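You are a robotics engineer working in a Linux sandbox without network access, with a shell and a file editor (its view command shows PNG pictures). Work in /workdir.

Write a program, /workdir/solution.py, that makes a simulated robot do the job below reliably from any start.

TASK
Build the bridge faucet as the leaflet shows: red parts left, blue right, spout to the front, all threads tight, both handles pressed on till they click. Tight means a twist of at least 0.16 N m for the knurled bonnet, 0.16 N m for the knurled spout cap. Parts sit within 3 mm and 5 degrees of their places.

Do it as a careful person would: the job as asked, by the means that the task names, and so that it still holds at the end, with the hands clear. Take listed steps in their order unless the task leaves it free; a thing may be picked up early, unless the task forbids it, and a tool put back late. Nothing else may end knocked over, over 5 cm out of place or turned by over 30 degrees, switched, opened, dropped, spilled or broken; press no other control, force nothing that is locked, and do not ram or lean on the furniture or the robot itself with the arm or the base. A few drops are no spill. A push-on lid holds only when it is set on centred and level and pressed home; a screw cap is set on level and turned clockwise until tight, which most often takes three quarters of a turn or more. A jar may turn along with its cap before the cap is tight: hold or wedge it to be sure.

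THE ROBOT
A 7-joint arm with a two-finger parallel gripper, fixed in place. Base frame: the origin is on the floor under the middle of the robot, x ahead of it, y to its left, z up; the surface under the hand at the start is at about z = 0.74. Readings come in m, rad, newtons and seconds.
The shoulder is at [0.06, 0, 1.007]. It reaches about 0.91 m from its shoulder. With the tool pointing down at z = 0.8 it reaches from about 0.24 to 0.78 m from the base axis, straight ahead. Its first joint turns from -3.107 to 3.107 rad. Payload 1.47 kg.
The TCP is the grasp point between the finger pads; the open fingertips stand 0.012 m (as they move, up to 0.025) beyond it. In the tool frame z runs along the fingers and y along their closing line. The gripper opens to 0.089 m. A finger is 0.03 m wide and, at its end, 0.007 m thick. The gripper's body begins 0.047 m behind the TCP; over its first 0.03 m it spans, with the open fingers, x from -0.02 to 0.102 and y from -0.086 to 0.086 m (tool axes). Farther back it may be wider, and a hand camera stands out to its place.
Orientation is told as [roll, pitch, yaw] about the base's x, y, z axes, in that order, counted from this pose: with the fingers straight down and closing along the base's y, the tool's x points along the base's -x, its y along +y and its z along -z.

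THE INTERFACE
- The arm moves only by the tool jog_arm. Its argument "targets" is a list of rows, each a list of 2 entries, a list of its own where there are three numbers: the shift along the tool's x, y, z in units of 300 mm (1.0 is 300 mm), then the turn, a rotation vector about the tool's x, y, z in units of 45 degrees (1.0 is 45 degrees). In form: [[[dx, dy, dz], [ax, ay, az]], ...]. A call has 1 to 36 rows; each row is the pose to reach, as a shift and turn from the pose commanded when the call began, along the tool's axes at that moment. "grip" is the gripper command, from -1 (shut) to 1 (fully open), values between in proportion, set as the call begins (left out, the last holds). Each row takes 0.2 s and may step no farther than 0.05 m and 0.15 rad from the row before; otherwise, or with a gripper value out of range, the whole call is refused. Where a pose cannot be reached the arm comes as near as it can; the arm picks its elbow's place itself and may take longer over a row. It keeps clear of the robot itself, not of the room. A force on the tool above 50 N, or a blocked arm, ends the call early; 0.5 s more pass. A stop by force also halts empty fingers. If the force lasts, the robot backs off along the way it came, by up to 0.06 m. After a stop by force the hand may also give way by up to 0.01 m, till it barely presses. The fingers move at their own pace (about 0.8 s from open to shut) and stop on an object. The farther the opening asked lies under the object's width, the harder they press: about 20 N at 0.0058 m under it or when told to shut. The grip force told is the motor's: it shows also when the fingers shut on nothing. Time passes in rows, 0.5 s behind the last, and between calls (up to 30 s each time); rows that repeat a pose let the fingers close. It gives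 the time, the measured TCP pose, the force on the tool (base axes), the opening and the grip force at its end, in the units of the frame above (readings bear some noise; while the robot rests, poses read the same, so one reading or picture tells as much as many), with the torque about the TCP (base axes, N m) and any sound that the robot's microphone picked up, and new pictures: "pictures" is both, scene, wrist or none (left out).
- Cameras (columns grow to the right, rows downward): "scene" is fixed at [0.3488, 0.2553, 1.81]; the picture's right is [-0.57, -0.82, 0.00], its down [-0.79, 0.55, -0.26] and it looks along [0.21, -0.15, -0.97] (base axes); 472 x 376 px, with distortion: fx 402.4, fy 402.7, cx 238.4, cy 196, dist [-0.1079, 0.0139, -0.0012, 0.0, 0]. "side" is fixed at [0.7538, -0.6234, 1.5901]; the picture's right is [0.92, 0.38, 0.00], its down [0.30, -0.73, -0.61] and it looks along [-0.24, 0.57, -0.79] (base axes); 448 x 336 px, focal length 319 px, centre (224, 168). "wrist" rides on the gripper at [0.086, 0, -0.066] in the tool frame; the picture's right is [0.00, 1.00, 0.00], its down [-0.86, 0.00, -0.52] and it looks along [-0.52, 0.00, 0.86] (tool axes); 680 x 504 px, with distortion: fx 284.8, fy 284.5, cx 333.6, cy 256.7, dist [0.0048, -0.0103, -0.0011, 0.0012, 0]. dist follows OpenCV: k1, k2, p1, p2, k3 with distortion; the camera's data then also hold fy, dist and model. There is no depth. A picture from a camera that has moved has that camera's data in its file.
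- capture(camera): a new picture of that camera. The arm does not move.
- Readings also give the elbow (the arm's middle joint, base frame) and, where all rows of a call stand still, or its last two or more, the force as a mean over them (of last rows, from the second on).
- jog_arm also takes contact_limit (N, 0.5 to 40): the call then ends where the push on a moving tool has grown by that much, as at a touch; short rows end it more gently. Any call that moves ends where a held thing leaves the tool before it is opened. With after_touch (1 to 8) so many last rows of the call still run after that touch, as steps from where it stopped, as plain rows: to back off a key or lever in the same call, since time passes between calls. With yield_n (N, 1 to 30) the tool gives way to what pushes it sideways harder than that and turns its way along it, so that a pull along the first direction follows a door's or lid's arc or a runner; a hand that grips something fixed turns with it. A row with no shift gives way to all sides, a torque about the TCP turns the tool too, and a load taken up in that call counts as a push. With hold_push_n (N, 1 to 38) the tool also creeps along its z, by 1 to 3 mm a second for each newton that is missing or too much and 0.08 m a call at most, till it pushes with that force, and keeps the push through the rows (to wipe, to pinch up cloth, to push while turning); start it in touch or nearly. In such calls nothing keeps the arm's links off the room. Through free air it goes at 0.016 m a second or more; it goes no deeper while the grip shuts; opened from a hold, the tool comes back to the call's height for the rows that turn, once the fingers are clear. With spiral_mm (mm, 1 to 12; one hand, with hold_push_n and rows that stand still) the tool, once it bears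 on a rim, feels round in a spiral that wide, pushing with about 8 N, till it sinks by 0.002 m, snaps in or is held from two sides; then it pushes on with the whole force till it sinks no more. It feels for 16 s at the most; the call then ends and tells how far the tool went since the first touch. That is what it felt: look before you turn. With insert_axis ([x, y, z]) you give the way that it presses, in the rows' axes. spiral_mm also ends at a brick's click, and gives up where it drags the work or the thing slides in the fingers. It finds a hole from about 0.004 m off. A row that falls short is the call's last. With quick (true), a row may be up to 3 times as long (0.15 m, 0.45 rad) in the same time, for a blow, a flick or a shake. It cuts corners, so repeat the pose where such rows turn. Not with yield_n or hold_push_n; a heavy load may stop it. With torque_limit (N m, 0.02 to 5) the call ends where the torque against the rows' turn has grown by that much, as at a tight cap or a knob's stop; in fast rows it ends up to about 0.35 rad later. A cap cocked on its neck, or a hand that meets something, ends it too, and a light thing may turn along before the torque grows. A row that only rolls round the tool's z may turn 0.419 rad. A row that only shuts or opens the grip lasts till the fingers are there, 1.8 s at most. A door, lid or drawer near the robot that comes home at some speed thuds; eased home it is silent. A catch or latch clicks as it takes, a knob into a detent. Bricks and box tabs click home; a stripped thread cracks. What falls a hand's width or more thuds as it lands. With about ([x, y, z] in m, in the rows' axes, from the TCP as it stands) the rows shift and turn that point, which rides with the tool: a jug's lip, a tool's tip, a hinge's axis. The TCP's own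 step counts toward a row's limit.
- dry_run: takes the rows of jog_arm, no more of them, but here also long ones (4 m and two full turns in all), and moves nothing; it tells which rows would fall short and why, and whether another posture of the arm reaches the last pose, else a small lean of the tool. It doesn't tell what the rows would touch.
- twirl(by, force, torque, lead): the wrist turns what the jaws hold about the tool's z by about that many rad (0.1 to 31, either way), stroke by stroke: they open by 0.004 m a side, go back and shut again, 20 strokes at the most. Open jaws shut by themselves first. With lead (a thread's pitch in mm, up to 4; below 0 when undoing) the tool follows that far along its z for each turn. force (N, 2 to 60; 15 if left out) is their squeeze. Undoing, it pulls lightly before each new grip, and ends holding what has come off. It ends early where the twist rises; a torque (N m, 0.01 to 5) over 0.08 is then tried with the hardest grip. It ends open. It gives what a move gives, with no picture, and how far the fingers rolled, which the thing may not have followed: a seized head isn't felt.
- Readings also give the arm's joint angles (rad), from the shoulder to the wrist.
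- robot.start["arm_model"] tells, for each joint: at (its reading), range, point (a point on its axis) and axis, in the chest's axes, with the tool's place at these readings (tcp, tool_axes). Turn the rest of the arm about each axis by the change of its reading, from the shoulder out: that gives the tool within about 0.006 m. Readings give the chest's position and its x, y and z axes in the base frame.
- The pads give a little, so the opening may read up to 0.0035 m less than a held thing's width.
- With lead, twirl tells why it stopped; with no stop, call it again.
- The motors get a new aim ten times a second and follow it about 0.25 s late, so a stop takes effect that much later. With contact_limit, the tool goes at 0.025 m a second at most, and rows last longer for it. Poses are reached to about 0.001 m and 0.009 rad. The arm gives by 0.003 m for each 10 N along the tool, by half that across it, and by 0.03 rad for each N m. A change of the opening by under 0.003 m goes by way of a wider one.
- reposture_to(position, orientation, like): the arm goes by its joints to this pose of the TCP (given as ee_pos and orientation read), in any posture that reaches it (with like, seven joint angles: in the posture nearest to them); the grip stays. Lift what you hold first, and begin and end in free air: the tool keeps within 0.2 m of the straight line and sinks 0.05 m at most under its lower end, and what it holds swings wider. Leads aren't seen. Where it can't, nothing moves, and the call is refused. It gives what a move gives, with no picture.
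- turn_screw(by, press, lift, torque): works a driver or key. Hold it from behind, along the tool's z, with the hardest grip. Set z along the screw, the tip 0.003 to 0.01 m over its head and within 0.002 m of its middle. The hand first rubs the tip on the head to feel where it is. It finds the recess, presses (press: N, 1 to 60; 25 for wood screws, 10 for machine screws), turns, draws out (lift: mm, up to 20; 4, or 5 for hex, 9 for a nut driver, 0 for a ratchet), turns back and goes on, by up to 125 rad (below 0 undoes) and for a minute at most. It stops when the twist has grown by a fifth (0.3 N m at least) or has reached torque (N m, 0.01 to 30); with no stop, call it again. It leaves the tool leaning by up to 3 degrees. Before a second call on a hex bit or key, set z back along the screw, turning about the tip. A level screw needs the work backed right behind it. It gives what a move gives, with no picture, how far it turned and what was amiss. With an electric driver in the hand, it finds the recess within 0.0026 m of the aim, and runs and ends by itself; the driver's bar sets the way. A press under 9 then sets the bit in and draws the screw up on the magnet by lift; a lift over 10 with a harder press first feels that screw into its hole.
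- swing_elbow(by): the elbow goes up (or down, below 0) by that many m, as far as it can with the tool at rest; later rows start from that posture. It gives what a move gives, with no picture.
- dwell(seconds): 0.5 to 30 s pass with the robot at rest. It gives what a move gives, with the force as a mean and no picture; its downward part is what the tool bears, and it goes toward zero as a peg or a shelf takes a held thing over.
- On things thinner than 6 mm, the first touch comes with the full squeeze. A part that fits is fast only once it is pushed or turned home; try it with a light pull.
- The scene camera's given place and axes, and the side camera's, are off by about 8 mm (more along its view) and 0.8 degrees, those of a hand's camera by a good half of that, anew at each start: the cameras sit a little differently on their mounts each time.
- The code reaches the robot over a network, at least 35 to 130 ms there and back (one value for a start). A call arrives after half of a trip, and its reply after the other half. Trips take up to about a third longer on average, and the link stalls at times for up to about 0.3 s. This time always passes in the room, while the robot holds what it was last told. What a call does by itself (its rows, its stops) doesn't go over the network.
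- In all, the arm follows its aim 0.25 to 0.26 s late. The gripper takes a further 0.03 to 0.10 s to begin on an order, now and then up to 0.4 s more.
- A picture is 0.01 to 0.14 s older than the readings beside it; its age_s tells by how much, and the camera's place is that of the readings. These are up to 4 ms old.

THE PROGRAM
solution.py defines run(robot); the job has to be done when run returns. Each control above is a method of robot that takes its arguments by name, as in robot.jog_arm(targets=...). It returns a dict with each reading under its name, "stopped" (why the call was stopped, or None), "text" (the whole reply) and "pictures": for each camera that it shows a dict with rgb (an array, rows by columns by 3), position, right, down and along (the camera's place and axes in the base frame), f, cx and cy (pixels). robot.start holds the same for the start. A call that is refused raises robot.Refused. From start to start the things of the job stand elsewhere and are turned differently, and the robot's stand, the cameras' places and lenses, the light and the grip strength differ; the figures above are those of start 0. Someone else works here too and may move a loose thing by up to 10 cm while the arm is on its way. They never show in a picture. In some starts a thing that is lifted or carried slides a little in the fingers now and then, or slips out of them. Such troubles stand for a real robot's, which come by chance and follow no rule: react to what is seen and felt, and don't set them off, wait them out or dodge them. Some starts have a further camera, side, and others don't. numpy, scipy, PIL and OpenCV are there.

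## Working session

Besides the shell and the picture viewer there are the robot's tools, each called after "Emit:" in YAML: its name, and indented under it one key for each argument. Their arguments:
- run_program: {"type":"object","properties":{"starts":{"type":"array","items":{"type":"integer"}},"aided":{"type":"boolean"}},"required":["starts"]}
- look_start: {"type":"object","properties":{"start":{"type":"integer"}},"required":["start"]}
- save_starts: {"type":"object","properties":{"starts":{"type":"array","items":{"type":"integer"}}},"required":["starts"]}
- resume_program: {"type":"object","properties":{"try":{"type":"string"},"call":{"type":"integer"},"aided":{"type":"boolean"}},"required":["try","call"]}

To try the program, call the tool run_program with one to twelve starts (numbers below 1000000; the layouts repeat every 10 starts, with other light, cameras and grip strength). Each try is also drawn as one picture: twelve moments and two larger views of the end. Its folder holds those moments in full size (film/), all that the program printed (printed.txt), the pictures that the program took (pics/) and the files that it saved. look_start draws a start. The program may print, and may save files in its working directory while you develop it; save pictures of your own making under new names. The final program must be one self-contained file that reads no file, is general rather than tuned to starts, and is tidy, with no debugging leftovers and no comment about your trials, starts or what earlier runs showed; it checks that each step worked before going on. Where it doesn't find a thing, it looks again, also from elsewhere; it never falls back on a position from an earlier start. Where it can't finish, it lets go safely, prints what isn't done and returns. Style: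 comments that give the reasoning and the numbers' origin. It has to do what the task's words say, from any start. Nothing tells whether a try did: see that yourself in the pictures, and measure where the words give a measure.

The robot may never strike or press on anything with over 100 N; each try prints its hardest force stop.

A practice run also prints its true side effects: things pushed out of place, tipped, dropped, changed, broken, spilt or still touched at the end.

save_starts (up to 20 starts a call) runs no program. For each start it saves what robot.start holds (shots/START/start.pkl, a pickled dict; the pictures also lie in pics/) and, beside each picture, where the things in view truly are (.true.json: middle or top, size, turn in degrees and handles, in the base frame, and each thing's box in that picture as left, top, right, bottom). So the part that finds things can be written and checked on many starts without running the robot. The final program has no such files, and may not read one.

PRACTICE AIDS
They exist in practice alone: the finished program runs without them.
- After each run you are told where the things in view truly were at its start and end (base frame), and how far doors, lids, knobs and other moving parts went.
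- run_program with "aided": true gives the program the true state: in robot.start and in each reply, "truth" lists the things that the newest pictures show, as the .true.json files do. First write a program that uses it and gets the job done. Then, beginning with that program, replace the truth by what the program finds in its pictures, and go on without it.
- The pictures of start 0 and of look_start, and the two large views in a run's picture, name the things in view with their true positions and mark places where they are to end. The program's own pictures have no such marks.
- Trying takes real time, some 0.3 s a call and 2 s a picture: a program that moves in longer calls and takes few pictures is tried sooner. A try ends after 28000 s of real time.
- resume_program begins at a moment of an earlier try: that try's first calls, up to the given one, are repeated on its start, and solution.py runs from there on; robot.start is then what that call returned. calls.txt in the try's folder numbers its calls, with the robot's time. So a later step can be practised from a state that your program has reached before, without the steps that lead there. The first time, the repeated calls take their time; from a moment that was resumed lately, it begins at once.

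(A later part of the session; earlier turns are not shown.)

```bash
cd /workdir && cat src/6_task.py
```

```text
# ---------------------------------------------------------------- the job

HOME = pointing_down(np.array([0.33, 0, 1.15]))
# Bearing, distance and height from the base, and lean: six overlapping views of the table,
# from well above the tallest thing on it and clear of the wall at the left.
SURVEY = [pointing_down(np.array([SHOULDER[0] + far * np.cos(bearing), far * np.sin(bearing), height]), lean)
          for bearing, far, height, lean in ((0, 0.42, 1.1, 0.5), (-0.65, 0.48, 1.08, 0.5), (-0.35, 0.66, 1.06, 0.35),
                                             (0, 0.66, 1.06, 0.35), (0.35, 0.66, 1.06, 0.35), (0.65, 0.43, 1.08, 0.55))]
MATCH = 0.6                     # a true outline scores 0.7 and more, a chance one about 0.35
FAINT_MATCH = 0.45              # for what is far off, or stands before brass
IN_PLACE = 3 * MM               # as asked
TWIST = 0.19                    # N m: the 0.16 asked for, and 2.5 times the noise of a mean of three readings
TOUCH = 0.6                     # N: five times the noise of a weighing
GIVE = 0.4 * MM                 # how far the held spout's sleeve springs for each N, as measured
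ATTEMPTS = 8
# Where a part catches on a rim it is tried again in rings, spaced by about the fits' play.
PECKS = [radius * MM * np.array([np.sin(angle), -np.cos(angle), 0]) for radius, count in ((0, 2), (0.8, 5), (1.6, 8))
         for angle in 2.4 * np.arange(count)]


def parts_list():
    """The parts in the leaflet's order, with the heights of their seats as measured on the faucet."""
    def seat(top, entry, rest, push, thread=0):
        return Seat(top * MM, entry * MM, rest * MM, push, thread * MM)

    sides = (("left", "red", -0.1), ("right", "blue", 0.1))
    return [*(Part(f"{colour} cartridge", CARTRIDGE, colour, x, seat(118, 118, 97, 4)) for _, colour, x in sides),
            *(Part(f"{side} bonnet", BONNET, "brass", x, seat(171, 141, 112, 4, 4.5)) for side, _, x in sides),
            Part("collar", COLLAR, "white", 0, seat(178, 166, 112, 5)),
            Part("spout", SPOUT, "brass", 0, seat(178, 166, 126, 2)),
            Part("spout cap", CAP, "brass", 0, seat(178, 178, 171, 6, 3.8)),
            *(Part(f"{colour} handle", HANDLE, colour, x, seat(171, 171, 153, 6)) for _, colour, x in sides)]


@dataclass
class Load:
    """What the fingers hold."""
    part: Part
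    hold: Hold
    grip: np.ndarray            # the tool's pose in the part's frame


class Builder:
    def __init__(self, robot):
        self.arm, self.scene, self.load = Arm(robot), Scene(parts_list()), None
        self.random, self.attempt = np.random.default_rng(0), 0

    # ---- moving

    def planner(self, but=None):
        return Planner(self.scene, self.arm.chain, but)

    def check(self, stopped):
        if self.load and abs(self.arm.width - self.load.hold.width) > 5 * MM:
            raise Trouble("it slipped in the fingers or out of them")
        if stopped:
            raise Trouble(f"a move ended early: {stopped}")

    def rise(self, planner, points):
        """Feels its way up till these points on the tool are in free air; if that doesn't do, also
        towards the middle of the arm's reach."""
        arm = self.arm
        for share in (0, 0.1, 0.2):
            if (lack := -planner.air(arm.joints, points)) >= 0:
                here = arm.pose[:3, 3]
                aside = share * (SHOULDER + 0.45 * outward(here) - here)
                self.check(arm.feel([shift((*aside[:2], min(lack + 6 * MM, 0.2))) @ arm.pose], 12))

    def travel(self, joints, opening=None):
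        """Goes to a posture through free air: with its load, or else with the fingers opened so wide."""
        arm, load = self.arm, self.load
        planner, points = self.planner(load and load.part), hand_points(opening or load.hold.width)
        if load:
            points = np.vstack([points, place(inv(load.grip), load.part.shape.points)])
        self.rise(planner, points)
        if opening and abs(arm.width - opening) > 1.5 * MM:
            arm.open_to(opening)
        for posture in planner.route(arm.joints, joints, points):
            self.check(arm.carry(posture) if load else arm.repose(posture))

    # ---- looking

    def views_from(self, postures):
        """With the fingers wide open, out of the picture. Two views do if one can't be got to."""
        views = []
        for joints in postures:
            with suppress(NoWay):
                self.travel(joints, WIDE_OPEN)
                views.append(self.arm.look())
        if len(views) < 2:
            raise Trouble("no place to look from")
        return views

    def survey(self):
        return self.views_from(self.arm.chain.solve(pose) for pose in SURVEY)

    def close_views(self, shape, pose):
        """From as near as the whole thing is seen well; from four sides for the body, which all fits rest on."""
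        distance, count = {BODY: (0.3, 4), SPOUT: (0.26, 3)}.get(shape, (0.2, 3))
        return self.views_from(self.planner().viewpoints(place(pose, shape.middle), distance, count,
                                                         self.arm.mount, self.shuffle))

    def shuffle(self):
        """Added to the cost of each choice, so that a new attempt doesn't repeat the last one."""
        return 0.3 * self.attempt * self.random.random()

    def learn_scene(self):
        arm, scene = self.arm, self.scene
        views = self.survey()
        arm.camera.wood = wood_of(views)
        arm.calibrate(views)
        loose = [part for part in scene.parts if not part.fitted]
        for part in loose:
            part.pose = None
        close = self.close_views(BODY, scene.find_body(views))
        features = arm.calibrate(views + close)
        scene.table = np.median(features[abs(features[:, 2] - scene.table) < 8 * MM, 2])
        score, pose = Fitter(scene.body, close).best([scene.find_body(views)], UPRIGHT)
        if score < FAINT_MATCH:
            raise Trouble("the faucet body was not found")
        pose[2, 3] = scene.table
        scene.move_body(face_front(pose, features))
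        scene.map_ground(views, features)
        # Large and plain things first, so that what they explain can't mislead the rest.
        for part in sorted(loose, key=lambda part: (SPOUT, HANDLE, CARTRIDGE, BONNET, CAP, COLLAR).index(part.shape)):
            part.pose = next((pose for score, pose in scene.candidates(part, views) if score > MATCH), None)
        scene.map_pegs(views)

    def measure_body(self):
        """The slab stands loose: it can creep under a twist, or be moved by someone."""
        body = self.scene.body
        fitter = Fitter(body, self.close_views(BODY, body.pose), self.scene.known(body))
        score, pose = fitter.best([body.pose], RESTING)
        if score < MATCH or abs(place(pose, SLAB) - place(body.pose, SLAB)).max() > 8 * MM:
            self.learn_scene()
        else:
            self.scene.move_body(pose)

    def confirm(self, part, pose):
        """Looks closely at a loose part where it should be, and forgets that place if it isn't there."""
        part.pose = pose
        try:
            views = self.close_views(part.shape, pose)
        finally:
            part.pose = None
        guesses, middle = [pose], place(pose, part.shape.middle)
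        if part.shape is not SPOUT:     # it may have rolled or tipped over
            near = [spot for spot in self.scene.spots(part, views) if 3 * MM < norm((spot - middle)[:2]) < 0.03]
            guesses += [guess for spot in [middle, *near] for guess in self.scene.ways_to_lie(part.shape, spot)]
        score, pose = self.scene.fit_loose(part, views, guesses)
        if score > MATCH:
            part.pose = pose
        return views

    def locate(self, part):
        """Looks where the part was last seen, then round about, then all over the table."""
        nearby = self.confirm(part, part.pose) if part.pose is not None else []
        for look in (lambda: nearby, self.survey):
            if part.pose is None and (views := look()):
                for score, pose in self.scene.candidates(part, views)[:3]:
                    if part.pose is None and score > FAINT_MATCH:
                        self.confirm(part, pose)
        if part.pose is None:
            self.inspect(part)      # it may have fallen onto its own seat

    def inspect(self, part):
        """Looks at a part on the faucet; gives how high over its rest it is."""
        scene, seat = self.scene, part.seat
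        guesses = [scene.seat_of(part, height) for height in np.arange(seat.rest, seat.top + 5 * MM, 5 * MM)]
        if part.fitted:
            guesses.insert(0, part.pose)
        part.pose, part.fitted = guesses[0], True
        views = self.close_views(part.shape, part.pose)
        home = inv(scene.seat_of(part, seat.rest))

        def doubt(pose):
            """The faucet's own brass has like outlines, beside the seat and under it."""
            off = (home @ pose)[:3, 3]
            return norm(off[:2]) > 3 * MM + 0.3 * max(0, off[2]) or off[2] < -seat.thread - 4 * MM

        fitter = Fitter(part, views, scene.known(part))
        score, pose = fitter.best(guesses, (1, 1, 1, 0.1, 0.1, 1), doubt)
        if score < (FAINT_MATCH if part.shape in (COLLAR, CAP) else MATCH):
            # It may hang askew on the top of its seat, where it would stand out clearly.
            askew = itertools.product({seat.entry, seat.top}, (0.4, 0.75), range(6))
            score, pose = fitter.best([scene.seat_of(part, height) @ turn(tilt * turn(Z * way)[:3, 0])
                                       for height, tilt, way in askew], doubt=doubt)
            if score < 0.8:
                part.pose, part.fitted = None, False
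                raise Trouble("it is not to be seen")
        part.pose = pose
        return (home @ pose)[2, 3]

    def measure_grip(self, grip, slide=None):
        """Finds how the load has moved in the fingers since it had this grip. The pads have about
        a third of its height to slide along."""
        arm, load = self.arm, self.load
        view = arm.look()
        self.check(None)
        expected, points = arm.pose @ inv(grip), load.part.shape.points
        pose = Fitter(load.part, [view], held=True).in_hand(expected, slide or points[:, 2].max() / 3 + 5 * MM)
        moved = norm(view.project(place(pose, points)) - view.project(place(expected, points)), axis=1).max()
        # One view is no surer than the grip as it was planned: to 1 px on the spout, 3 px on small parts.
        load.grip = inv(pose) @ arm.pose if moved > (1 if load.part.shape is SPOUT else 3) else grip

    @property
    def height(self):
        """Of the load's underside over the table."""
        return (self.arm.pose @ inv(self.load.grip))[2, 3] - self.scene.table

    # ---- handling

    def pinch(self, part, hold, pose):
        """Shuts the fingers, centred to half a millimetre so that they don't drag the part."""
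        self.check(self.arm.steer(np.zeros(3), pose[:3, 3], 0.5 * MM))
        self.arm.open_to(0)
        if abs(self.arm.width - hold.width) > 4 * MM:       # the pads give by up to 3.5 mm
            if part.fitted:
                part.pose, part.fitted = None, False
            raise Trouble("the fingers missed it")

    def grasp(self, part):
        """Takes hold of the part; gives the errand that this begins."""
        arm, errand = self.arm, self.planner(part).pick(self.shuffle)
        _, plumb, pose = errand.there.path
        self.travel(errand.there.joints, errand.hold.opening)
        if not part.fitted:
            fitter = Fitter(part, [arm.look()], self.scene.known(part))
            if fitter.score(fitter.refine(part.pose, (3, 2, 2), RESTING)) < 0.4 and fitter.views[0].shows(part.middle):
                raise Trouble("it is no longer there")
        self.check(arm.feel([plumb, shift(2 * MM * Z) @ pose]))
        self.pinch(part, errand.hold, pose)
        part.pose = pose @ inv(errand.grip)
        miss = inv(pose) @ arm.pose     # the pads take out what lies along their closing line
        self.load = Load(part, errand.hold, errand.grip @ shift(miss[:3, 3] * (1, 0, 1)) @ turn(rotvec_of(miss) * Y))
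        return errand

    def fetch(self, part):
        """Picks the part up and takes it to its seat, or to where it can be gripped better."""
        errand = self.grasp(part)
        top, plumb, pose = errand.there.path
        part.fitted = False
        if tilt_of(part.pose) < 5 * DEG:        # it sags on its peg, and would bind there
            upright = turn(np.cross(part.pose[:3, 2], Z), place(part.pose, 17 * MM * Z))
            pose, plumb = upright @ pose, plumb @ inv(pose) @ upright @ pose
        self.check(self.arm.feel([shift(MM * Z) @ pose, plumb, top], 12))
        (self.put_on if errand.to_seat else self.lay_down)(errand.onward)

    def lay_down(self, access):
        top, plumb, pose = access.path
        self.travel(access.joints)
        self.check(self.arm.feel([plumb]))
        self.arm.feel([shift(-3 * MM * Z) @ pose], 3, 2 * MM)
        self.let_go([plumb, top])

    def let_go(self, way_up):
        """The fingers first draw back along themselves: one may be under the spout's arch."""
        arm, load, self.load = self.arm, self.load, None
        load.part.pose = arm.pose @ inv(load.grip)
        arm.open_to(load.hold.opening)
        back = -0.02 * arm.pose[:3, 2]
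        self.check(arm.feel([shift(back) @ arm.pose, *(shift(back * (1, 1, 0)) @ way_up)]))

    def aim(self, height):
        """The tool's pose that has the load upright on its seat's axis, turned as little as can be."""
        part, grip = self.load.part, self.load.grip
        seat = self.scene.seat_of(part, height)
        spin = spin_of(inv(seat) @ self.arm.pose @ inv(grip))
        if part.shape.period:
            spin -= wrap(spin, part.shape.period)
        return seat @ turn(Z * spin) @ grip

    def put_on(self, access):
        """Sets the load on its seat and lets go once it is home, or so far on that it can't fall off."""
        arm, load = self.arm, self.load
        part, seat = load.part, load.part.seat
        planner, taken = self.planner(part), load.grip
        self.measure_grip(taken)
        access = planner.to_seat(load.hold, load.grip) or access
        self.travel(access.joints)
        self.measure_grip(taken)
        if not planner.hand_fits(self.aim(seat.rest + 4 * MM), load.hold, planner.heights):
            raise Trouble("its seat can't be reached in this grip")
        self.check(arm.feel([self.aim(seat.top + 5 * MM)]))
        arm.heard = ""
        if not (self.ease_on if part.shape is SPOUT else self.peck_on)():
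            raise Trouble("it keeps catching on the way to its seat")
        part.fitted = True
        self.let_go([shift(Z * (access.path[1][2, 3] - access.path[2][2, 3])) @ arm.pose, access.path[0]])

    def centre(self, pose):
        """Nudges the load's foot to where it is at this pose of the tool, well within the fits' play."""
        foot = inv(self.load.grip)[:3, 3]
        self.check(self.arm.steer(foot, place(pose, foot), 0.3 * MM))

    def peck_on(self):
        """Lowers the load, again a little aside each time that it catches; gives whether it got on."""
        seat, carried = self.load.part.seat, self.load.grip
        for count, peck in enumerate(PECKS):
            self.lower(self.scene.body.pose[:3, :3] @ peck)
            self.check(None)
            if self.height < seat.rest + MM or count > 1 and self.height < (seat.rest + seat.entry) / 2:
                return True
            self.arm.feel([shift(4 * MM * Z) @ self.arm.pose], 12)
            self.measure_grip(carried, 7 * MM)
        return False

    def lower(self, peck):
        """Lowers the load along its seat's axis, aimed so far aside, for as long as it gets on."""
        arm, seat = self.arm, self.load.part.seat
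        if self.height > seat.entry:
            pose = shift(peck) @ self.aim(seat.entry + 2 * MM)
            if arm.feel([shift(2 * MM * Z) @ pose], seat.push, 2 * MM):
                return
            self.centre(pose)
        before = np.inf
        while seat.rest + MM < self.height < before - MM:
            before = self.height
            aside = peck if before > seat.entry else peck / 3
            arm.feel([shift(aside) @ self.aim(max(before - 8 * MM, seat.rest - 2 * MM))], seat.push, MM)
            if self.height > seat.entry - 2 * MM:
                return

    def ease_on(self):
        """As peck_on, for the spout. A touch makes it pivot in the fingers, the sleeve to the back,
        so it is aimed a little to the front, and centred anew by feel if it catches."""
        arm, seat = self.arm, self.load.part.seat
        weight, centred = arm.weigh(3), False
        for peck in PECKS:
            # The sleeve has five times as much play on the stud as on the riser under it.
            self.sink(self.scene.body.pose[:3, :3] @ (peck * (0 if centred else 5) - 0.4 * MM * Y), weight)
            if self.height < seat.entry - 15 * MM:      # if it has jammed down here, a new grip does best
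                return True
            self.check(arm.feel([shift(Z * max(4 * MM, seat.entry - self.height)) @ arm.pose], 12))
            centred = self.feel_stud(weight)
            if not centred:
                self.measure_grip(self.load.grip)
        return False

    def sink(self, aside, weight):
        """Lowers the spout step by step, giving way to the side, till the faucet keeps taking some of its
        weight. A contact stop would come too late: the spout pivots at 2.5 N."""
        arm, seat, foot = self.arm, self.load.part.seat, inv(self.load.grip)[:3, 3]
        pose = shift(aside) @ self.aim(self.height - MM)
        arm.jog(line(arm.pose, pose, 2 * MM, 0.02))
        axis, touches = place(pose, foot), 0
        for _ in range(120):
            push, here = arm.weigh() - weight, place(arm.pose, foot)
            # Further down, friction on the riser takes some weight too.
            caught = push[2] > (TOUCH if self.height > seat.entry - 5 * MM else seat.push)
            touches += caught
            step = (axis - here) / 3        # a single miss is mostly the arm's coarse steps
            if norm(push[:2]) > TOUCH:
                step = np.clip(GIVE * push, -MM, MM)
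                axis = here + step
            # If it has given way by three times its play, it has pivoted so far that it would jam.
            if touches > 3 or self.height < seat.rest - 4 * MM or norm((axis - place(pose, foot))[:2]) > 2.5 * MM:
                return
            self.check(arm.nudge((*step[:2], 0 if caught else -1.2 * MM)))

    def feel_stud(self, weight):
        """Nudges the sleeve from side to side against the stud. Midway between the touches it is on the
        riser's axis, which tells how it has pivoted. Gives False if the stud isn't inside it."""
        arm, load, body = self.arm, self.load, self.scene.body.pose
        pose, foot = arm.pose, inv(load.grip)[:3, 3]

        def play(way):
            arm.nudge((pose - arm.pose)[:3, 3])
            for _ in range(20):         # the play is 9 mm from side to side
                self.check(arm.nudge(0.7 * MM * way))
                push = (weight - arm.weigh()) * (1, 1, 0)
                if norm(push) > TOUCH and push @ way > 0:
                    return (place(arm.pose, foot) - place(pose, foot) - GIVE * push) @ way
            return None

        for way in -body[:3, [1, 0, 1]].T:
            if (forth := play(way)) is None or (back := play(-way)) is None:
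                return False
            pose = shift(way * (forth - back) / 2) @ pose
        held = pose @ inv(load.grip)
        pinch, closing = between_pads(pose, arm.width), pose[:3, 1]
        off, swing = np.array([body[:3, 3] - held[:3, 3], np.cross(closing, held[:3, 3] - pinch)]) * (1, 1, 0)
        angle = off @ swing / (swing @ swing)
        load.grip = inv(shift(off - angle * swing) @ turn(angle * closing, pinch) @ held) @ pose
        return True

    # ---- the steps

    def install(self, part):
        """Till it is seen on its seat; a part that lies badly takes a round or two to turn over."""
        for _ in range(6):
            if not part.fitted:
                self.locate(part)
            if part.fitted and self.inspect(part) < IN_PLACE:
                return
            later = self.scene.parts[self.scene.parts.index(part) + 1:]
            if any(other.fitted and other.across == part.across for other in later):
                raise Trouble("it doesn't look seated, but other parts are on top of it")
            self.fetch(part)
        raise Trouble("it does not get onto its seat")

    def tighten(self, axis, room):
        """Turns on by at most room, in steps so small that the twist can be read; gives the most that held.
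        The pads slip at 0.2 to 0.3 N m, so the thread can't be stripped."""
        arm, twists, best = self.arm, [], 0
        for _ in range(min(50, int(room / 0.015))):
            arm.jog([turn(-Z * 0.015, axis) @ arm.pose])
            twists.append(arm.reading["wrist_torque"][2])
            best = max(best, sum(twists[-3:]) / 3)
            if best > 1.2 * TWIST or len(twists) > 15 and best < 0.06:      # tight, or still running free
                break
        return best

    def screw(self, part):
        """Turns a part down its thread, stroke by stroke, till it is felt to be tight and seen to be down."""
        self.install(part)
        arm, hold = self.arm, part.shape.holds[0]
        access, angle = self.planner(part).strokes()
        top, plumb, start = access.path
        axis = self.scene.seat_of(part, 0)[:3, 3]
        pitch = part.seat.thread / (6 * np.pi)      # per radian
        self.travel(access.joints, hold.opening)
        self.check(arm.feel([plumb]))
        turned, twists = 0, [0, 0]
        # A twist that is only just enough must be felt twice. The thread has three turns.
        while twists[-1] < 1.2 * TWIST and twists[-2] < TWIST and turned < 10 * np.pi:
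            pose = shift(Z * max(0, part.seat.thread - pitch * turned)) @ start
            self.check(arm.feel([pose]))
            self.pinch(part, hold, pose)
            pose = arm.pose
            # Half again the pitch keeps a light push on the thread. It runs at about 0.03 N m, so 0.14 is its end.
            if arm.jog([shift(-Z * 1.5 * pitch * a) @ turn(-Z * a, axis) @ pose for a in steps(0, angle, 0.1)],
                       torque_limit=0.14):
                twists = sorted([*twists, self.tighten(axis, angle - abs(spin_of(arm.pose @ inv(pose))))])
            done = abs(spin_of(arm.pose @ inv(pose)))
            turned += max(done, 0.5)
            arm.open_to(hold.opening)
            self.check(arm.jog([turn(-Z * a, axis) @ pose for a in steps(done, 0, 0.13)]))
        self.check(arm.feel([plumb, top]))
        self.measure_body()
        if twists[-1] < TWIST or self.inspect(part) > 2 * MM - part.seat.thread:
            raise Trouble(f"it did not screw down tight ({twists[-1]:.2f} N m)")

    def press(self, part):
        """If a handle hasn't clicked under the push that set it on, it is gripped again and pushed harder."""
        self.install(part)
        if "snap" not in self.arm.heard:
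            top, plumb, pose = self.grasp(part).there.path
            self.arm.feel([shift(-6 * MM * Z) @ pose], 12, MM)
            self.let_go([plumb, top])
            if "snap" not in self.arm.heard and self.inspect(part) > 0.7 * MM:
                raise Trouble("it did not click")

    def swivel(self, part):
        """The spout turns freely on its riser. 2.5 degrees would put its middle 3 mm off, and a look is
        good to about 0.7; the aim is eased only if turning it doesn't get it closer."""
        for allowed in np.array([0.8, 1.2, 1.8, 2.4]) * DEG:
            self.install(part)
            off = spin_of(inv(self.scene.body.pose) @ part.pose)
            if abs(off) < allowed:
                return
            top, plumb, _ = self.grasp(part).there.path
            axis, pose = self.scene.body.pose[:3, 3], self.arm.pose
            way = [turn(-Z * angle, axis) for angle in steps(0, off, 0.05)]
            self.check(self.arm.feel([swing @ pose for swing in way]))
            self.check(self.arm.steer(np.zeros(3), (way[-1] @ pose)[:3, 3], 0.5 * MM))
            self.let_go([way[-1] @ plumb, way[-1] @ top])
        raise Trouble("it does not stay pointing to the front")

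    def recover(self):
        """Empties the hand without dropping anything: on a free spot, or else on what is under it."""
        arm, load = self.arm, self.load
        arm.jog([arm.pose] * 3)         # time for the fingers to shut, if the load has left them
        if load and not load.part.fitted and arm.width > 4 * MM:
            load.hold = replace(load.hold, width=round(arm.width, 3))
            with suppress(Trouble):
                if access := self.planner(load.part).to_table(load.hold, load.grip, load.part.pose):
                    self.lay_down(access)
        if self.load and arm.width < 4 * MM:
            self.load, load.part.fitted = None, False
            load.part.pose = self.scene.lay(load.part.shape, np.eye(4), arm.pose[:3, 3])
        elif self.load:
            arm.feel([shift(-Z * self.height) @ arm.pose], 3)
            self.let_go([shift(0.03 * Z) @ arm.pose])
        elif arm.reading["gripper_force"] > 2:
            arm.open_to(arm.width + 8 * MM)

    def persist(self, name, step):
        """Tries a step several times; gives whether it worked."""
        for self.attempt in range(ATTEMPTS):
            try:
                if self.attempt:
                    self.recover()
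                    if self.scene.body.pose is not None:
                        self.measure_body()
                step()
                return True
            except Exception as trouble:        # whatever it is, the hand must end empty and clear
                print(f"{name}: {trouble}")
        return False

    def build(self):
        ways = {BONNET: self.screw, CAP: self.screw, HANDLE: self.press, SPOUT: self.swivel}
        plan = {"finding the parts": self.learn_scene}
        plan.update((part.name, partial(ways.get(part.shape, self.install), part)) for part in self.scene.parts)
        plan["last look at the spout"] = plan["spout"]
        left = list(itertools.dropwhile(lambda name: self.persist(name, plan[name]), plan))
        try:
            self.recover()
            self.travel(self.arm.chain.solve(HOME), WIDE_OPEN)
        except Trouble as trouble:
            print(f"moving clear: {trouble}")
        print(f"Not done: {', '.join(left)}." if left else "The faucet is built.")


def run(robot):
    Builder(robot).build()
```

```bash
cd /workdir && cat src/4_arm.py src/5_planner.py
```

```text
# ---------------------------------------------------------------- the arm

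SHOULDER = np.array([0.06, 0, 1.007])
TOOL_AT_ZERO = np.diag([-1.0, 1, -1])       # the tool's axes at orientation (0, 0, 0)


def outward(point):
    return unit((point[:3] - SHOULDER) * (1, 1, 0))


def lean_out(pose, angle):
    """Swings the fingers away from the robot about the TCP, which lengthens the reach."""
    return turn(np.cross(outward(pose[:3, 3]), Z) * angle, pose[:3, 3]) @ pose


def pointing_down(point, lean=0, roll=0):
    """At roll 0 the camera is on the far side and the last joint in mid-range."""
    return lean_out(shift(point) @ turn(Z * (heading_of(outward(point)) + roll)) @ turn(X * np.pi), lean)


class Chain:
    """The arm's kinematics, from the model that the robot tells."""

    def __init__(self, start):
        model = start["arm_model"]
        chest, tool = shift(start["chest position"]), shift(model["tcp"])
        chest[:3, :3], tool[:3, :3] = np.transpose(start["chest axes"]), np.transpose(model["tool_axes"])
        self.at, self.tool = np.array(model["at"]), chest @ tool
        self.points, self.axes = place(chest, model["point"]), unit(model["axis"] @ chest[:3, :3].T)
        self.low, self.high = (np.array(model["range"]) + (0.1, -0.1)).T

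    def forward(self, joints):
        """The tool's pose, and a point and the axis of each joint."""
        pose, points, axes = np.eye(4), [], []
        for point, axis, angle in zip(self.points, self.axes, joints - self.at):
            points.append(place(pose, point))
            axes.append(pose[:3, :3] @ axis)
            pose = pose @ turn(axis * angle, point)
        return pose @ self.tool, np.array(points), np.array(axes)

    def follow(self, pose, joints):
        """The joints at which the arm arrives at pose from these, by least motion as in a jog;
        None if it doesn't, or only with the elbow all but straight."""
        for _ in range(40):
            tool, points, axes = self.forward(joints)
            miss = np.append(pose[:3, 3] - tool[:3, 3], 0.3 * rotvec_of(pose @ inv(tool)))
            if norm(miss) < 0.3 * MM:
                bend = np.cross(unit(points[3] - points[1]), unit(points[5] - points[3])) @ axes[3]
                return joints if abs(bend) > 0.25 else None
            rates = np.vstack([np.cross(axes, tool[:3, 3] - points).T, 0.3 * axes.T])
            step = np.zeros(7)
            for _ in range(2):      # the second time without joints that press on their stops
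                rates[:, (joints + step < self.low) & (step < 0) | (joints + step > self.high) & (step > 0)] = 0
                step = rates.T @ np.linalg.solve(rates @ rates.T + 1e-4 * np.eye(6), miss)
                step *= min(1, 0.3 / (abs(step).max() + 1e-9))
            joints = np.clip(joints + step, self.low, self.high)
        return None

    def solve(self, pose):
        """A posture with the elbow up, from a start with the arm in the target's plane."""
        wrist = place(pose, -0.25 * Z)
        if norm(wrist - SHOULDER) > 0.72:       # upper arm, forearm and the wrist's offset
            return None
        joints = np.array([heading_of(outward(wrist)), 0, 0, 1.8, 0, 1.3, 0])
        joints[6] = spin_of(inv(self.forward(joints)[0]) @ pose)
        return self.follow(pose, np.clip(joints, self.low, self.high))


class Arm:
    """The robot's controls in terms of poses. Moves return why they stopped, or None."""

    def __init__(self, robot):
        self.robot, self.reading, self.chain = robot, robot.start, Chain(robot.start)
        self.offset = np.zeros(3)       # of the position readings against the camera's
        self.camera = Camera(np.eye(4), np.zeros(2))
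        self.mount = None               # the camera's pose in the tool frame
        self.heard = ""

    @property
    def pose(self):
        pose = shift(self.reading["ee_pos"] + self.offset)
        pose[:3, :3] = Rotation.from_euler("xyz", self.reading["orientation"]).as_matrix() @ TOOL_AT_ZERO
        return pose

    @property
    def joints(self):
        return np.array(self.reading["joint angles"])

    @property
    def width(self):
        return self.reading["width"]

    def call(self, control, **arguments):
        try:
            self.reading = getattr(self.robot, control)(**arguments)
        except self.robot.Refused as refusal:
            raise NoWay(f"{control} was refused: {refusal}") from refusal
        self.heard += f" {self.reading.get('heard', '')}"
        return self.reading["stopped"]

    def jog(self, poses, **options):
        """Rows count from the measured pose, so each call also makes up for the last one's miss."""
        poses = [self.pose, *poses]
        for first in range(0, len(poses) - 1, 36):
            ways = inv(poses[first]) @ poses[first + 1:first + 37]
            rows = [[(way[:3, 3] / 0.3).tolist(), (rotvec_of(way) / (45 * DEG)).tolist()] for way in ways.round(9)]
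            stopped = self.call("jog_arm", targets=rows, **options)
            if stopped:
                return stopped
        return None

    def feel(self, path, limit=8, step=5 * MM):
        """Goes along the path slowly enough to stop at a touch."""
        corners = [self.pose, *path]
        return self.jog([pose for pair in zip(corners, corners[1:]) for pose in line(*pair, step, 0.05)],
                        contact_limit=limit)

    def repose(self, joints):
        """Short legs, as only in those the joints are sure to go straight."""
        legs = int(abs(joints - self.joints)[:6].max() / 0.7) + 1
        for posture in np.linspace(self.joints, joints, legs + 1)[1:]:
            pose = self.chain.forward(posture)[0]
            orientation = Rotation.from_matrix(pose[:3, :3] @ TOOL_AT_ZERO).as_euler("xyz")
            if stopped := self.call("reposture_to", position=(pose[:3, 3] - self.offset).tolist(),
                                    orientation=orientation.tolist(), like=posture.tolist()):
                return stopped
        return None

    def carry(self, joints):
        """The same way as repose, but at 0.1 m/s, so that a part that slips out isn't thrown."""
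        poses, posture = [self.pose], self.joints
        for step in np.linspace(posture, joints, int(abs(joints - posture).max() / 0.01) + 2):
            pose = self.chain.forward(step)[0]
            if len(line(poses[-1], pose, 0.018, 0.1)) > 1 and posture is not None:
                poses.append(pose)
                posture = self.chain.follow(pose, posture)
        if posture is None or abs(posture - joints).max() > 0.5:
            return self.repose(joints)
        return self.jog(poses[1:] + [pose])

    def nudge(self, by):
        return self.jog(line(self.pose, shift(by) @ self.pose, 5 * MM))

    def steer(self, point, target, tolerance):
        """Brings a point that rides with the tool over the target. The arm moves in steps of
        about 1 mm, so it takes some nudges till one ends close enough."""
        for _ in range(14):
            miss = target - place(self.pose, point)
            if norm(miss[:2]) < tolerance and abs(miss[2]) < 1.2 * MM:
                break
            if stopped := self.nudge(0.7 * miss):
                return stopped
            tolerance *= 1.05
        return None

    def weigh(self, seconds=1):
        """The force on the tool; a second's mean is good to 0.1 N."""
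        self.call("dwell", seconds=seconds)
        return np.array(self.reading["mean force"])

    def open_to(self, width):
        self.jog([self.pose], grip=min(1, 2 * width / WIDE_OPEN - 1))

    def look(self):
        """A still row first, as a picture may be older than its readings."""
        self.jog([self.pose], pictures="wrist")
        return View(self.reading["pictures"]["wrist"], self.camera, self.pose, self.width)

    def calibrate(self, views):
        """Learns the camera's error and the readings' offset; gives the features' places."""
        self.camera.error, points = calibrate(views)
        turns = np.vstack([np.c_[view.tool[:3, :3], np.eye(3)] for view in views])
        levers = np.concatenate([view.told[:3, 3] - view.tool[:3, 3] for view in views])
        change = np.linalg.lstsq(turns, levers, rcond=None)[0][3:]
        self.offset += change
        for view in views:
            view.tool = shift(change) @ view.tool
        self.mount = inv(views[0].tool) @ views[0].eye
        return points


# ---------------------------------------------------------------- planning

BALL = unit(np.array([way for way in itertools.product((-2, -1, 0, 1, 2), repeat=3) if max(map(abs, way)) == 2]))
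NOTHING = np.zeros((0, 3))


@dataclass
class Access:
    """A way down to a working pose."""
    joints: np.ndarray          # the posture at its top, in free air
    path: list                  # tool poses from there down


@dataclass
class Errand:
    """How a part is picked up, and where it goes from there."""
    hold: Hold
    grip: np.ndarray
    there: Access
    onward: Access
    to_seat: bool


class Planner:
    """Finds poses and ways that keep the hand, its load and the arm over the height map."""

    def __init__(self, scene, chain, part=None):
        self.scene, self.chain, self.part = scene, chain, part
        self.heights = scene.heights(part)
        self.tight, self.roomy = (cv2.dilate(self.heights, FINE.disc(margin * MM)) for margin in (2, 8))
        # For fast moves, and a little more for their ends, which are reached only to a millimetre or two.
        self.wide = cv2.dilate(self.roomy, FINE.disc(6 * MM)) + np.float32(14 * MM)
        self.wider = cv2.dilate(self.wide, FINE.disc(8 * MM)) + np.float32(8 * MM)

    @staticmethod
    def clearance(heights, points):
        return (points[:, 2] - heights[FINE.index(points)]).min()

    def hand_fits(self, pose, hold, heights):
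        """The fingertips may come within 1 mm; each 20 mm up the hand keeps 1 mm more off."""
        for width in (hold.width, hold.opening):
            hand = hand_points(width)
            spare = MM + (fingertip(width) - hand[:, 2:]) / 20
            if self.clearance(heights, place(pose, hand) - spare * Z) < 0:
                return False
        return True

    def air(self, joints, points):
        """Clearance for a fast move of these points on the tool, and of forearm and wrist: balls of
        50 mm radius cover them, with the bow that the forearm makes round the sixth joint."""
        tool, pivots, axes = self.chain.forward(joints)
        forearm = pivots[5] - np.outer((0, 0.06, 0.12), axes[4])
        spine = np.vstack([np.linspace(pivots[3], forearm[-1], 4), forearm[:2], forearm - 0.055 * axes[5],
                           place(tool, [-0.25 * Z, -0.21 * Z])])
        links = (spine[:, None] + 0.05 * BALL).reshape(-1, 3)
        return self.clearance(self.wide, np.vstack([links, place(tool, points)]))

    def route(self, start, goal, points):
        """Postures between which the joints can go straight: the direct way, or the lowest over things."""
        def above(joints, height):
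            pose = self.chain.forward(joints)[0]
            for ease in np.linspace(0, 1, 8):       # high up the reach is shorter
                way = Z * max(0, height - pose[2, 3]) - 0.1 * ease * outward(pose[:3, 3])
                raised = self.chain.follow(lean_out(shift(way) @ pose, 0.6 * ease), joints)
                if raised is not None:
                    return raised
            return joints

        def routes():
            yield [goal]
            for height in self.scene.table + np.array([0.15, 0.22, 0.29, 0.36, 0.43]):
                up, down = above(start, height), above(goal, height)
                yield from ([up, goal], [down, goal], [up, down, goal])
            yield [up, self.chain.solve(HOME), down, goal]

        for route in routes():
            if all(self.air(joints, points) > 0 for a, b in zip([start] + route, route)
                   for joints in np.linspace(a, b, int(abs(b - a).max() / 0.03) + 2)):
                return route
        raise NoWay("no free way for the arm")

    def viewpoints(self, target, distance, count, mount, shuffle):
        """Postures that see the target from well different sides, unhidden if that can be."""
        options = []
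        for roll, lean, farther in itertools.product(np.arange(-2.8, 2.9, 0.4), (0, 0.25, 0.5, -0.3),
                                                     (0, 0.05, 0.1, 0.17)):
            pose = pointing_down(target, lean, roll)
            eye = pose @ mount
            ray = eye[:3, :3] @ unit(np.array([0, -0.15, 1]))       # a little ahead of the fingertips
            pose = shift(target - ray * (distance + farther) - eye[:3, 3]) @ pose
            if self.clearance(self.wider, place(pose, hand_points(WIDE_OPEN))) > 0.01:
                hidden = self.clearance(self.heights, target - ray * np.arange(0.03, distance, 0.004)[:, None]) < 0
                options.append((0.1 * abs(roll) + abs(lean) + 6 * farther + 1.5 * hidden + shuffle(), ray, pose))
        chosen = []
        while options and len(chosen) < count:
            options.sort(key=lambda option: -option[0] - sum(4 * ramp(option[1] @ ray, 0.65, 1) for ray, _ in chosen))
            _, ray, pose = options.pop()
            joints = self.chain.solve(pose)
            if joints is not None and self.air(joints, NOTHING) > 5 * MM:
                chosen.append((ray, joints))
        return sorted((joints for _, joints in chosen), key=lambda joints: joints[6])

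    def access(self, pose, hold, grip, straight):
        """The way down to the part, or with it, whose last stretch is plumb; None if there is none."""
        if not self.hand_fits(pose, hold, self.tight):
            return None
        joints = self.chain.solve(pose)
        if joints is None or self.air(joints, NOTHING) < 0:
            return None
        hand, load = place(pose, hand_points(hold.opening)), place(pose @ inv(grip), self.part.shape.points)
        rise = max(straight + 8 * MM, load[:, 2].max() + 22 * MM - hand[:, 2].min())
        plumb = shift(Z * straight) @ pose
        joints = self.chain.follow(plumb, joints)
        if joints is None:
            return None
        for lean in (0, 0.1, 0.2, 0.3):
            top = lean_out(shift(Z * (rise + 0.05 * lean)) @ pose, lean)
            top[2, 3] -= min(0, self.clearance(self.wider, place(top @ inv(pose), np.vstack([hand, load]))))
            posture = self.chain.follow(top, joints)
            if (posture is not None and self.air(posture, NOTHING) > 5 * MM
                    and all(self.hand_fits(step, hold, self.tight) for step in line(plumb, top, 0.02))):
                return Access(posture, [top, plumb, pose])
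        return None

    @staticmethod
    def cramped(pose):
        """From 0 to 1 as the wrist comes so near the arm's foot that the elbow is all but folded."""
        return ramp(-norm((place(pose, -0.25 * Z) - SHOULDER)[:2]), -0.33, -0.24)

    def awkwardness(self, pose):
        """Least with the fingers down or leaning away, and the last joint in mid-range."""
        away = outward(pose[:3, 3])
        return ((tilt_of(-pose) / (40 * DEG)) ** 2 - 0.3 * pose[:3, 2] @ away - 0.2 * pose[:3, 0] @ away
                + 4 * self.cramped(pose))

    def first_access(self, poses, hold, grip, straight):
        poses = sorted((pose for pose in poses if self.cramped(pose) < 1),
                       key=lambda pose: self.awkwardness(pose) - 0.5 * self.hand_fits(pose, hold, self.roomy))
        return next(filter(None, (self.access(pose, hold, grip, straight) for pose in poses)), None)

    def to_seat(self, hold, grip):
        part = self.part
        seat = self.scene.seat_of(part, part.seat.rest)
        if not hold.for_fitting or tilt_of(-grip) > 95 * DEG:
            return None
        return self.first_access([seat @ spin @ grip for spin in part.shape.spins], hold, grip,
                                 part.seat.top + 5 * MM - part.seat.rest)

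    @cached_property
    def free_spots(self):
        return list(self.scene.free_spots(self.part))

    def to_table(self, hold, grip, lying):
        """A way to lay the part down on a free spot, tilted as in the given pose."""
        if tilt_of(-lying @ grip) > 72 * DEG:
            return None
        for spot in self.free_spots:
            poses = [self.scene.lay(self.part.shape, turn(Z * heading * DEG) @ turn(rotvec_of(lying)), spot) @ grip
                     for heading in range(0, 360, 45)]
            if access := self.first_access(poses, hold, grip, 0.02):
                return access
        return None

    def grips(self, hold):
        """Every grip in which the hand touches the part with its pads alone, and its demerit."""
        boxes = np.array(finger_boxes(hold.width + 3 * MM) + PALM + CAMERA_BOXES)
        for slant, edge, depth in itertools.product(range(-150, 151, 10) if hold.turned != END_TO_END else [0],
                                                    (0, -9 * MM, 9 * MM), hold.depths):
            grip = hold.grip(slant * DEG, edge, depth)
            points = place(shift(-3 * MM * Z) @ inv(grip), self.part.shape.points)[:, None]
            if not ((points > boxes.min(1)) & (points < boxes.max(1))).all(2).any():
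                yield grip, (slant / 40) ** 2 + abs(slant) / 60 + 60 * abs(edge) + 0.6 * hold.depths.index(depth)

    def pick(self, shuffle):
        """The best way to take the part straight to its seat, else to the table in a better pose,
        else to a freer spot."""
        shape = self.part.shape
        tilts = [tilt for tilt in shape.lay_downs if tilt == 0 or tilt * DEG < tilt_of(self.part.pose) - 0.2]
        if errand := (self.errand(shape.holds, ["seat", *tilts, "as it is"], shuffle)
                      or self.errand(self.skew_holds(), ["seat", "as it is"], shuffle)):
            return errand
        raise Trouble("no way to grip it")

    def skew_holds(self):
        """For a part that lies where no proper hold fits, a pinch from any side. The spout's neck is
        round; a small part is either held, or turned square to the fingers for the next attempt."""
        part, shape = self.part, self.part.shape
        points = shape.points - shape.middle
        bulk = points[norm(points, axis=1) < 35 * MM]       # all but a cartridge's stem
        for heading in () if part.fitted else range(0, 360, 30):
            if shape is SPOUT:
                yield from (replace(shape.holds[1], centre=(0, -62, z), turned=(0, 0, heading)) for z in (54, 76))
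            else:
                turned = inv(part.pose) @ turn(Z * heading * DEG)
                width = round(2 * abs(bulk @ turned[:3, 1]).max(), 3)
                yield Hold(tuple(shape.middle / MM), width, (7, 3), tuple(rotvec_of(turned) / DEG), for_fitting=False)

    def errand(self, holds, goals, shuffle):
        """The best errand in one of the holds to the first goal that has one: the seat, or a tilt on the table."""
        part, options = self.part, []
        pose = part.pose
        if not part.shape.period:       # so that one of the spins has a level closing line
            level = np.cross(Z, pose[:3, 2] + 0.001 * outward(part.middle))
            pose = pose @ turn(Z * (heading_of(level @ pose[:3, :3]) - np.pi / 2))
        for wide in holds:
            narrow = replace(wide, slack=6 * MM)
            for (grip, demerit), spin in itertools.product(self.grips(wide), part.shape.spins):
                tool = pose @ spin @ grip
                if tilt_of(-tool) < 70 * DEG and abs(tool[2, 1]) < 0.55 and self.hand_fits(tool, narrow, self.tight):
                    hold = wide if self.hand_fits(tool, wide, self.tight) else narrow
                    cost = (demerit + self.awkwardness(tool) + abs(tool[2, 1]) + shuffle() + 1.5 * (hold is narrow)
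                            - 0.8 * self.hand_fits(tool, hold, self.roomy))
                    options.append((cost, hold, grip, tool))
        options.sort(key=lambda option: option[0])
        # It may stand on a 34 mm peg or in a 14 mm holder.
        straight = 0.04 if part.shape in (SPOUT, COLLAR) else 0.02
        if part.fitted:
            straight = max(0.02, self.scene.table + part.seat.top + 8 * MM - pose[2, 3])
        reach = lru_cache(None)(lambda index: self.access(options[index][3], *options[index][1:3], straight))

        def lying(grip, tool, tilt):
            """Turned about the closing line, to the side on which the hand leans least."""
            if tilt == "as it is":
                return tool @ inv(grip)
            return min((turn(grip[:3, 1] * sign * tilt * DEG) for sign in (1, -1)), key=lambda way: (way @ grip)[2, 2])

        for goal in goals:
            tried = set()
            for index, (_, hold, grip, tool) in enumerate(options):
                if id(grip) not in tried and reach(index):
                    tried.add(id(grip))
                    if onward := (self.to_seat(hold, grip) if goal == "seat"
                                  else self.to_table(hold, grip, lying(grip, tool, goal))):
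                        return Errand(hold, grip, reach(index), onward, goal == "seat")
        return None

    def strokes(self):
        """The access to the start of the longest free clockwise stroke, up to 165 degrees, and its angle."""
        part, hold, step = self.part, self.part.shape.holds[0], 15 * DEG
        seat = self.scene.seat_of(part, part.seat.rest - part.seat.thread)
        best = (0, None)
        for slant in np.array([0, 10, -10, 20, -20, 30, -30]) * DEG:
            grip = hold.grip(slant)
            starts = sorted((seat @ spin @ grip for spin in part.shape.spins),
                            key=lambda pose: self.awkwardness(turn(-Z * np.pi / 2, seat[:3, 3]) @ pose))
            for start in starts:
                access = self.access(start, hold, grip, 0.02)
                joints, count = access and access.joints, 0
                while joints is not None and count < 12:
                    pose = turn(-Z * step * count, seat[:3, 3]) @ start
                    before, joints = joints, self.chain.follow(pose, joints)
                    if (joints is None or count and abs(joints - before)[:3].max() > 0.1
                            or not self.hand_fits(pose, hold, self.tight) or self.air(joints, NOTHING) < 0):
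                        break
                    best = max(best, (step * count, access), key=lambda pair: pair[0])
                    count += 1
            if best[0] > 40 * DEG:
                return best[::-1]
        raise Trouble("no room to turn it")
```

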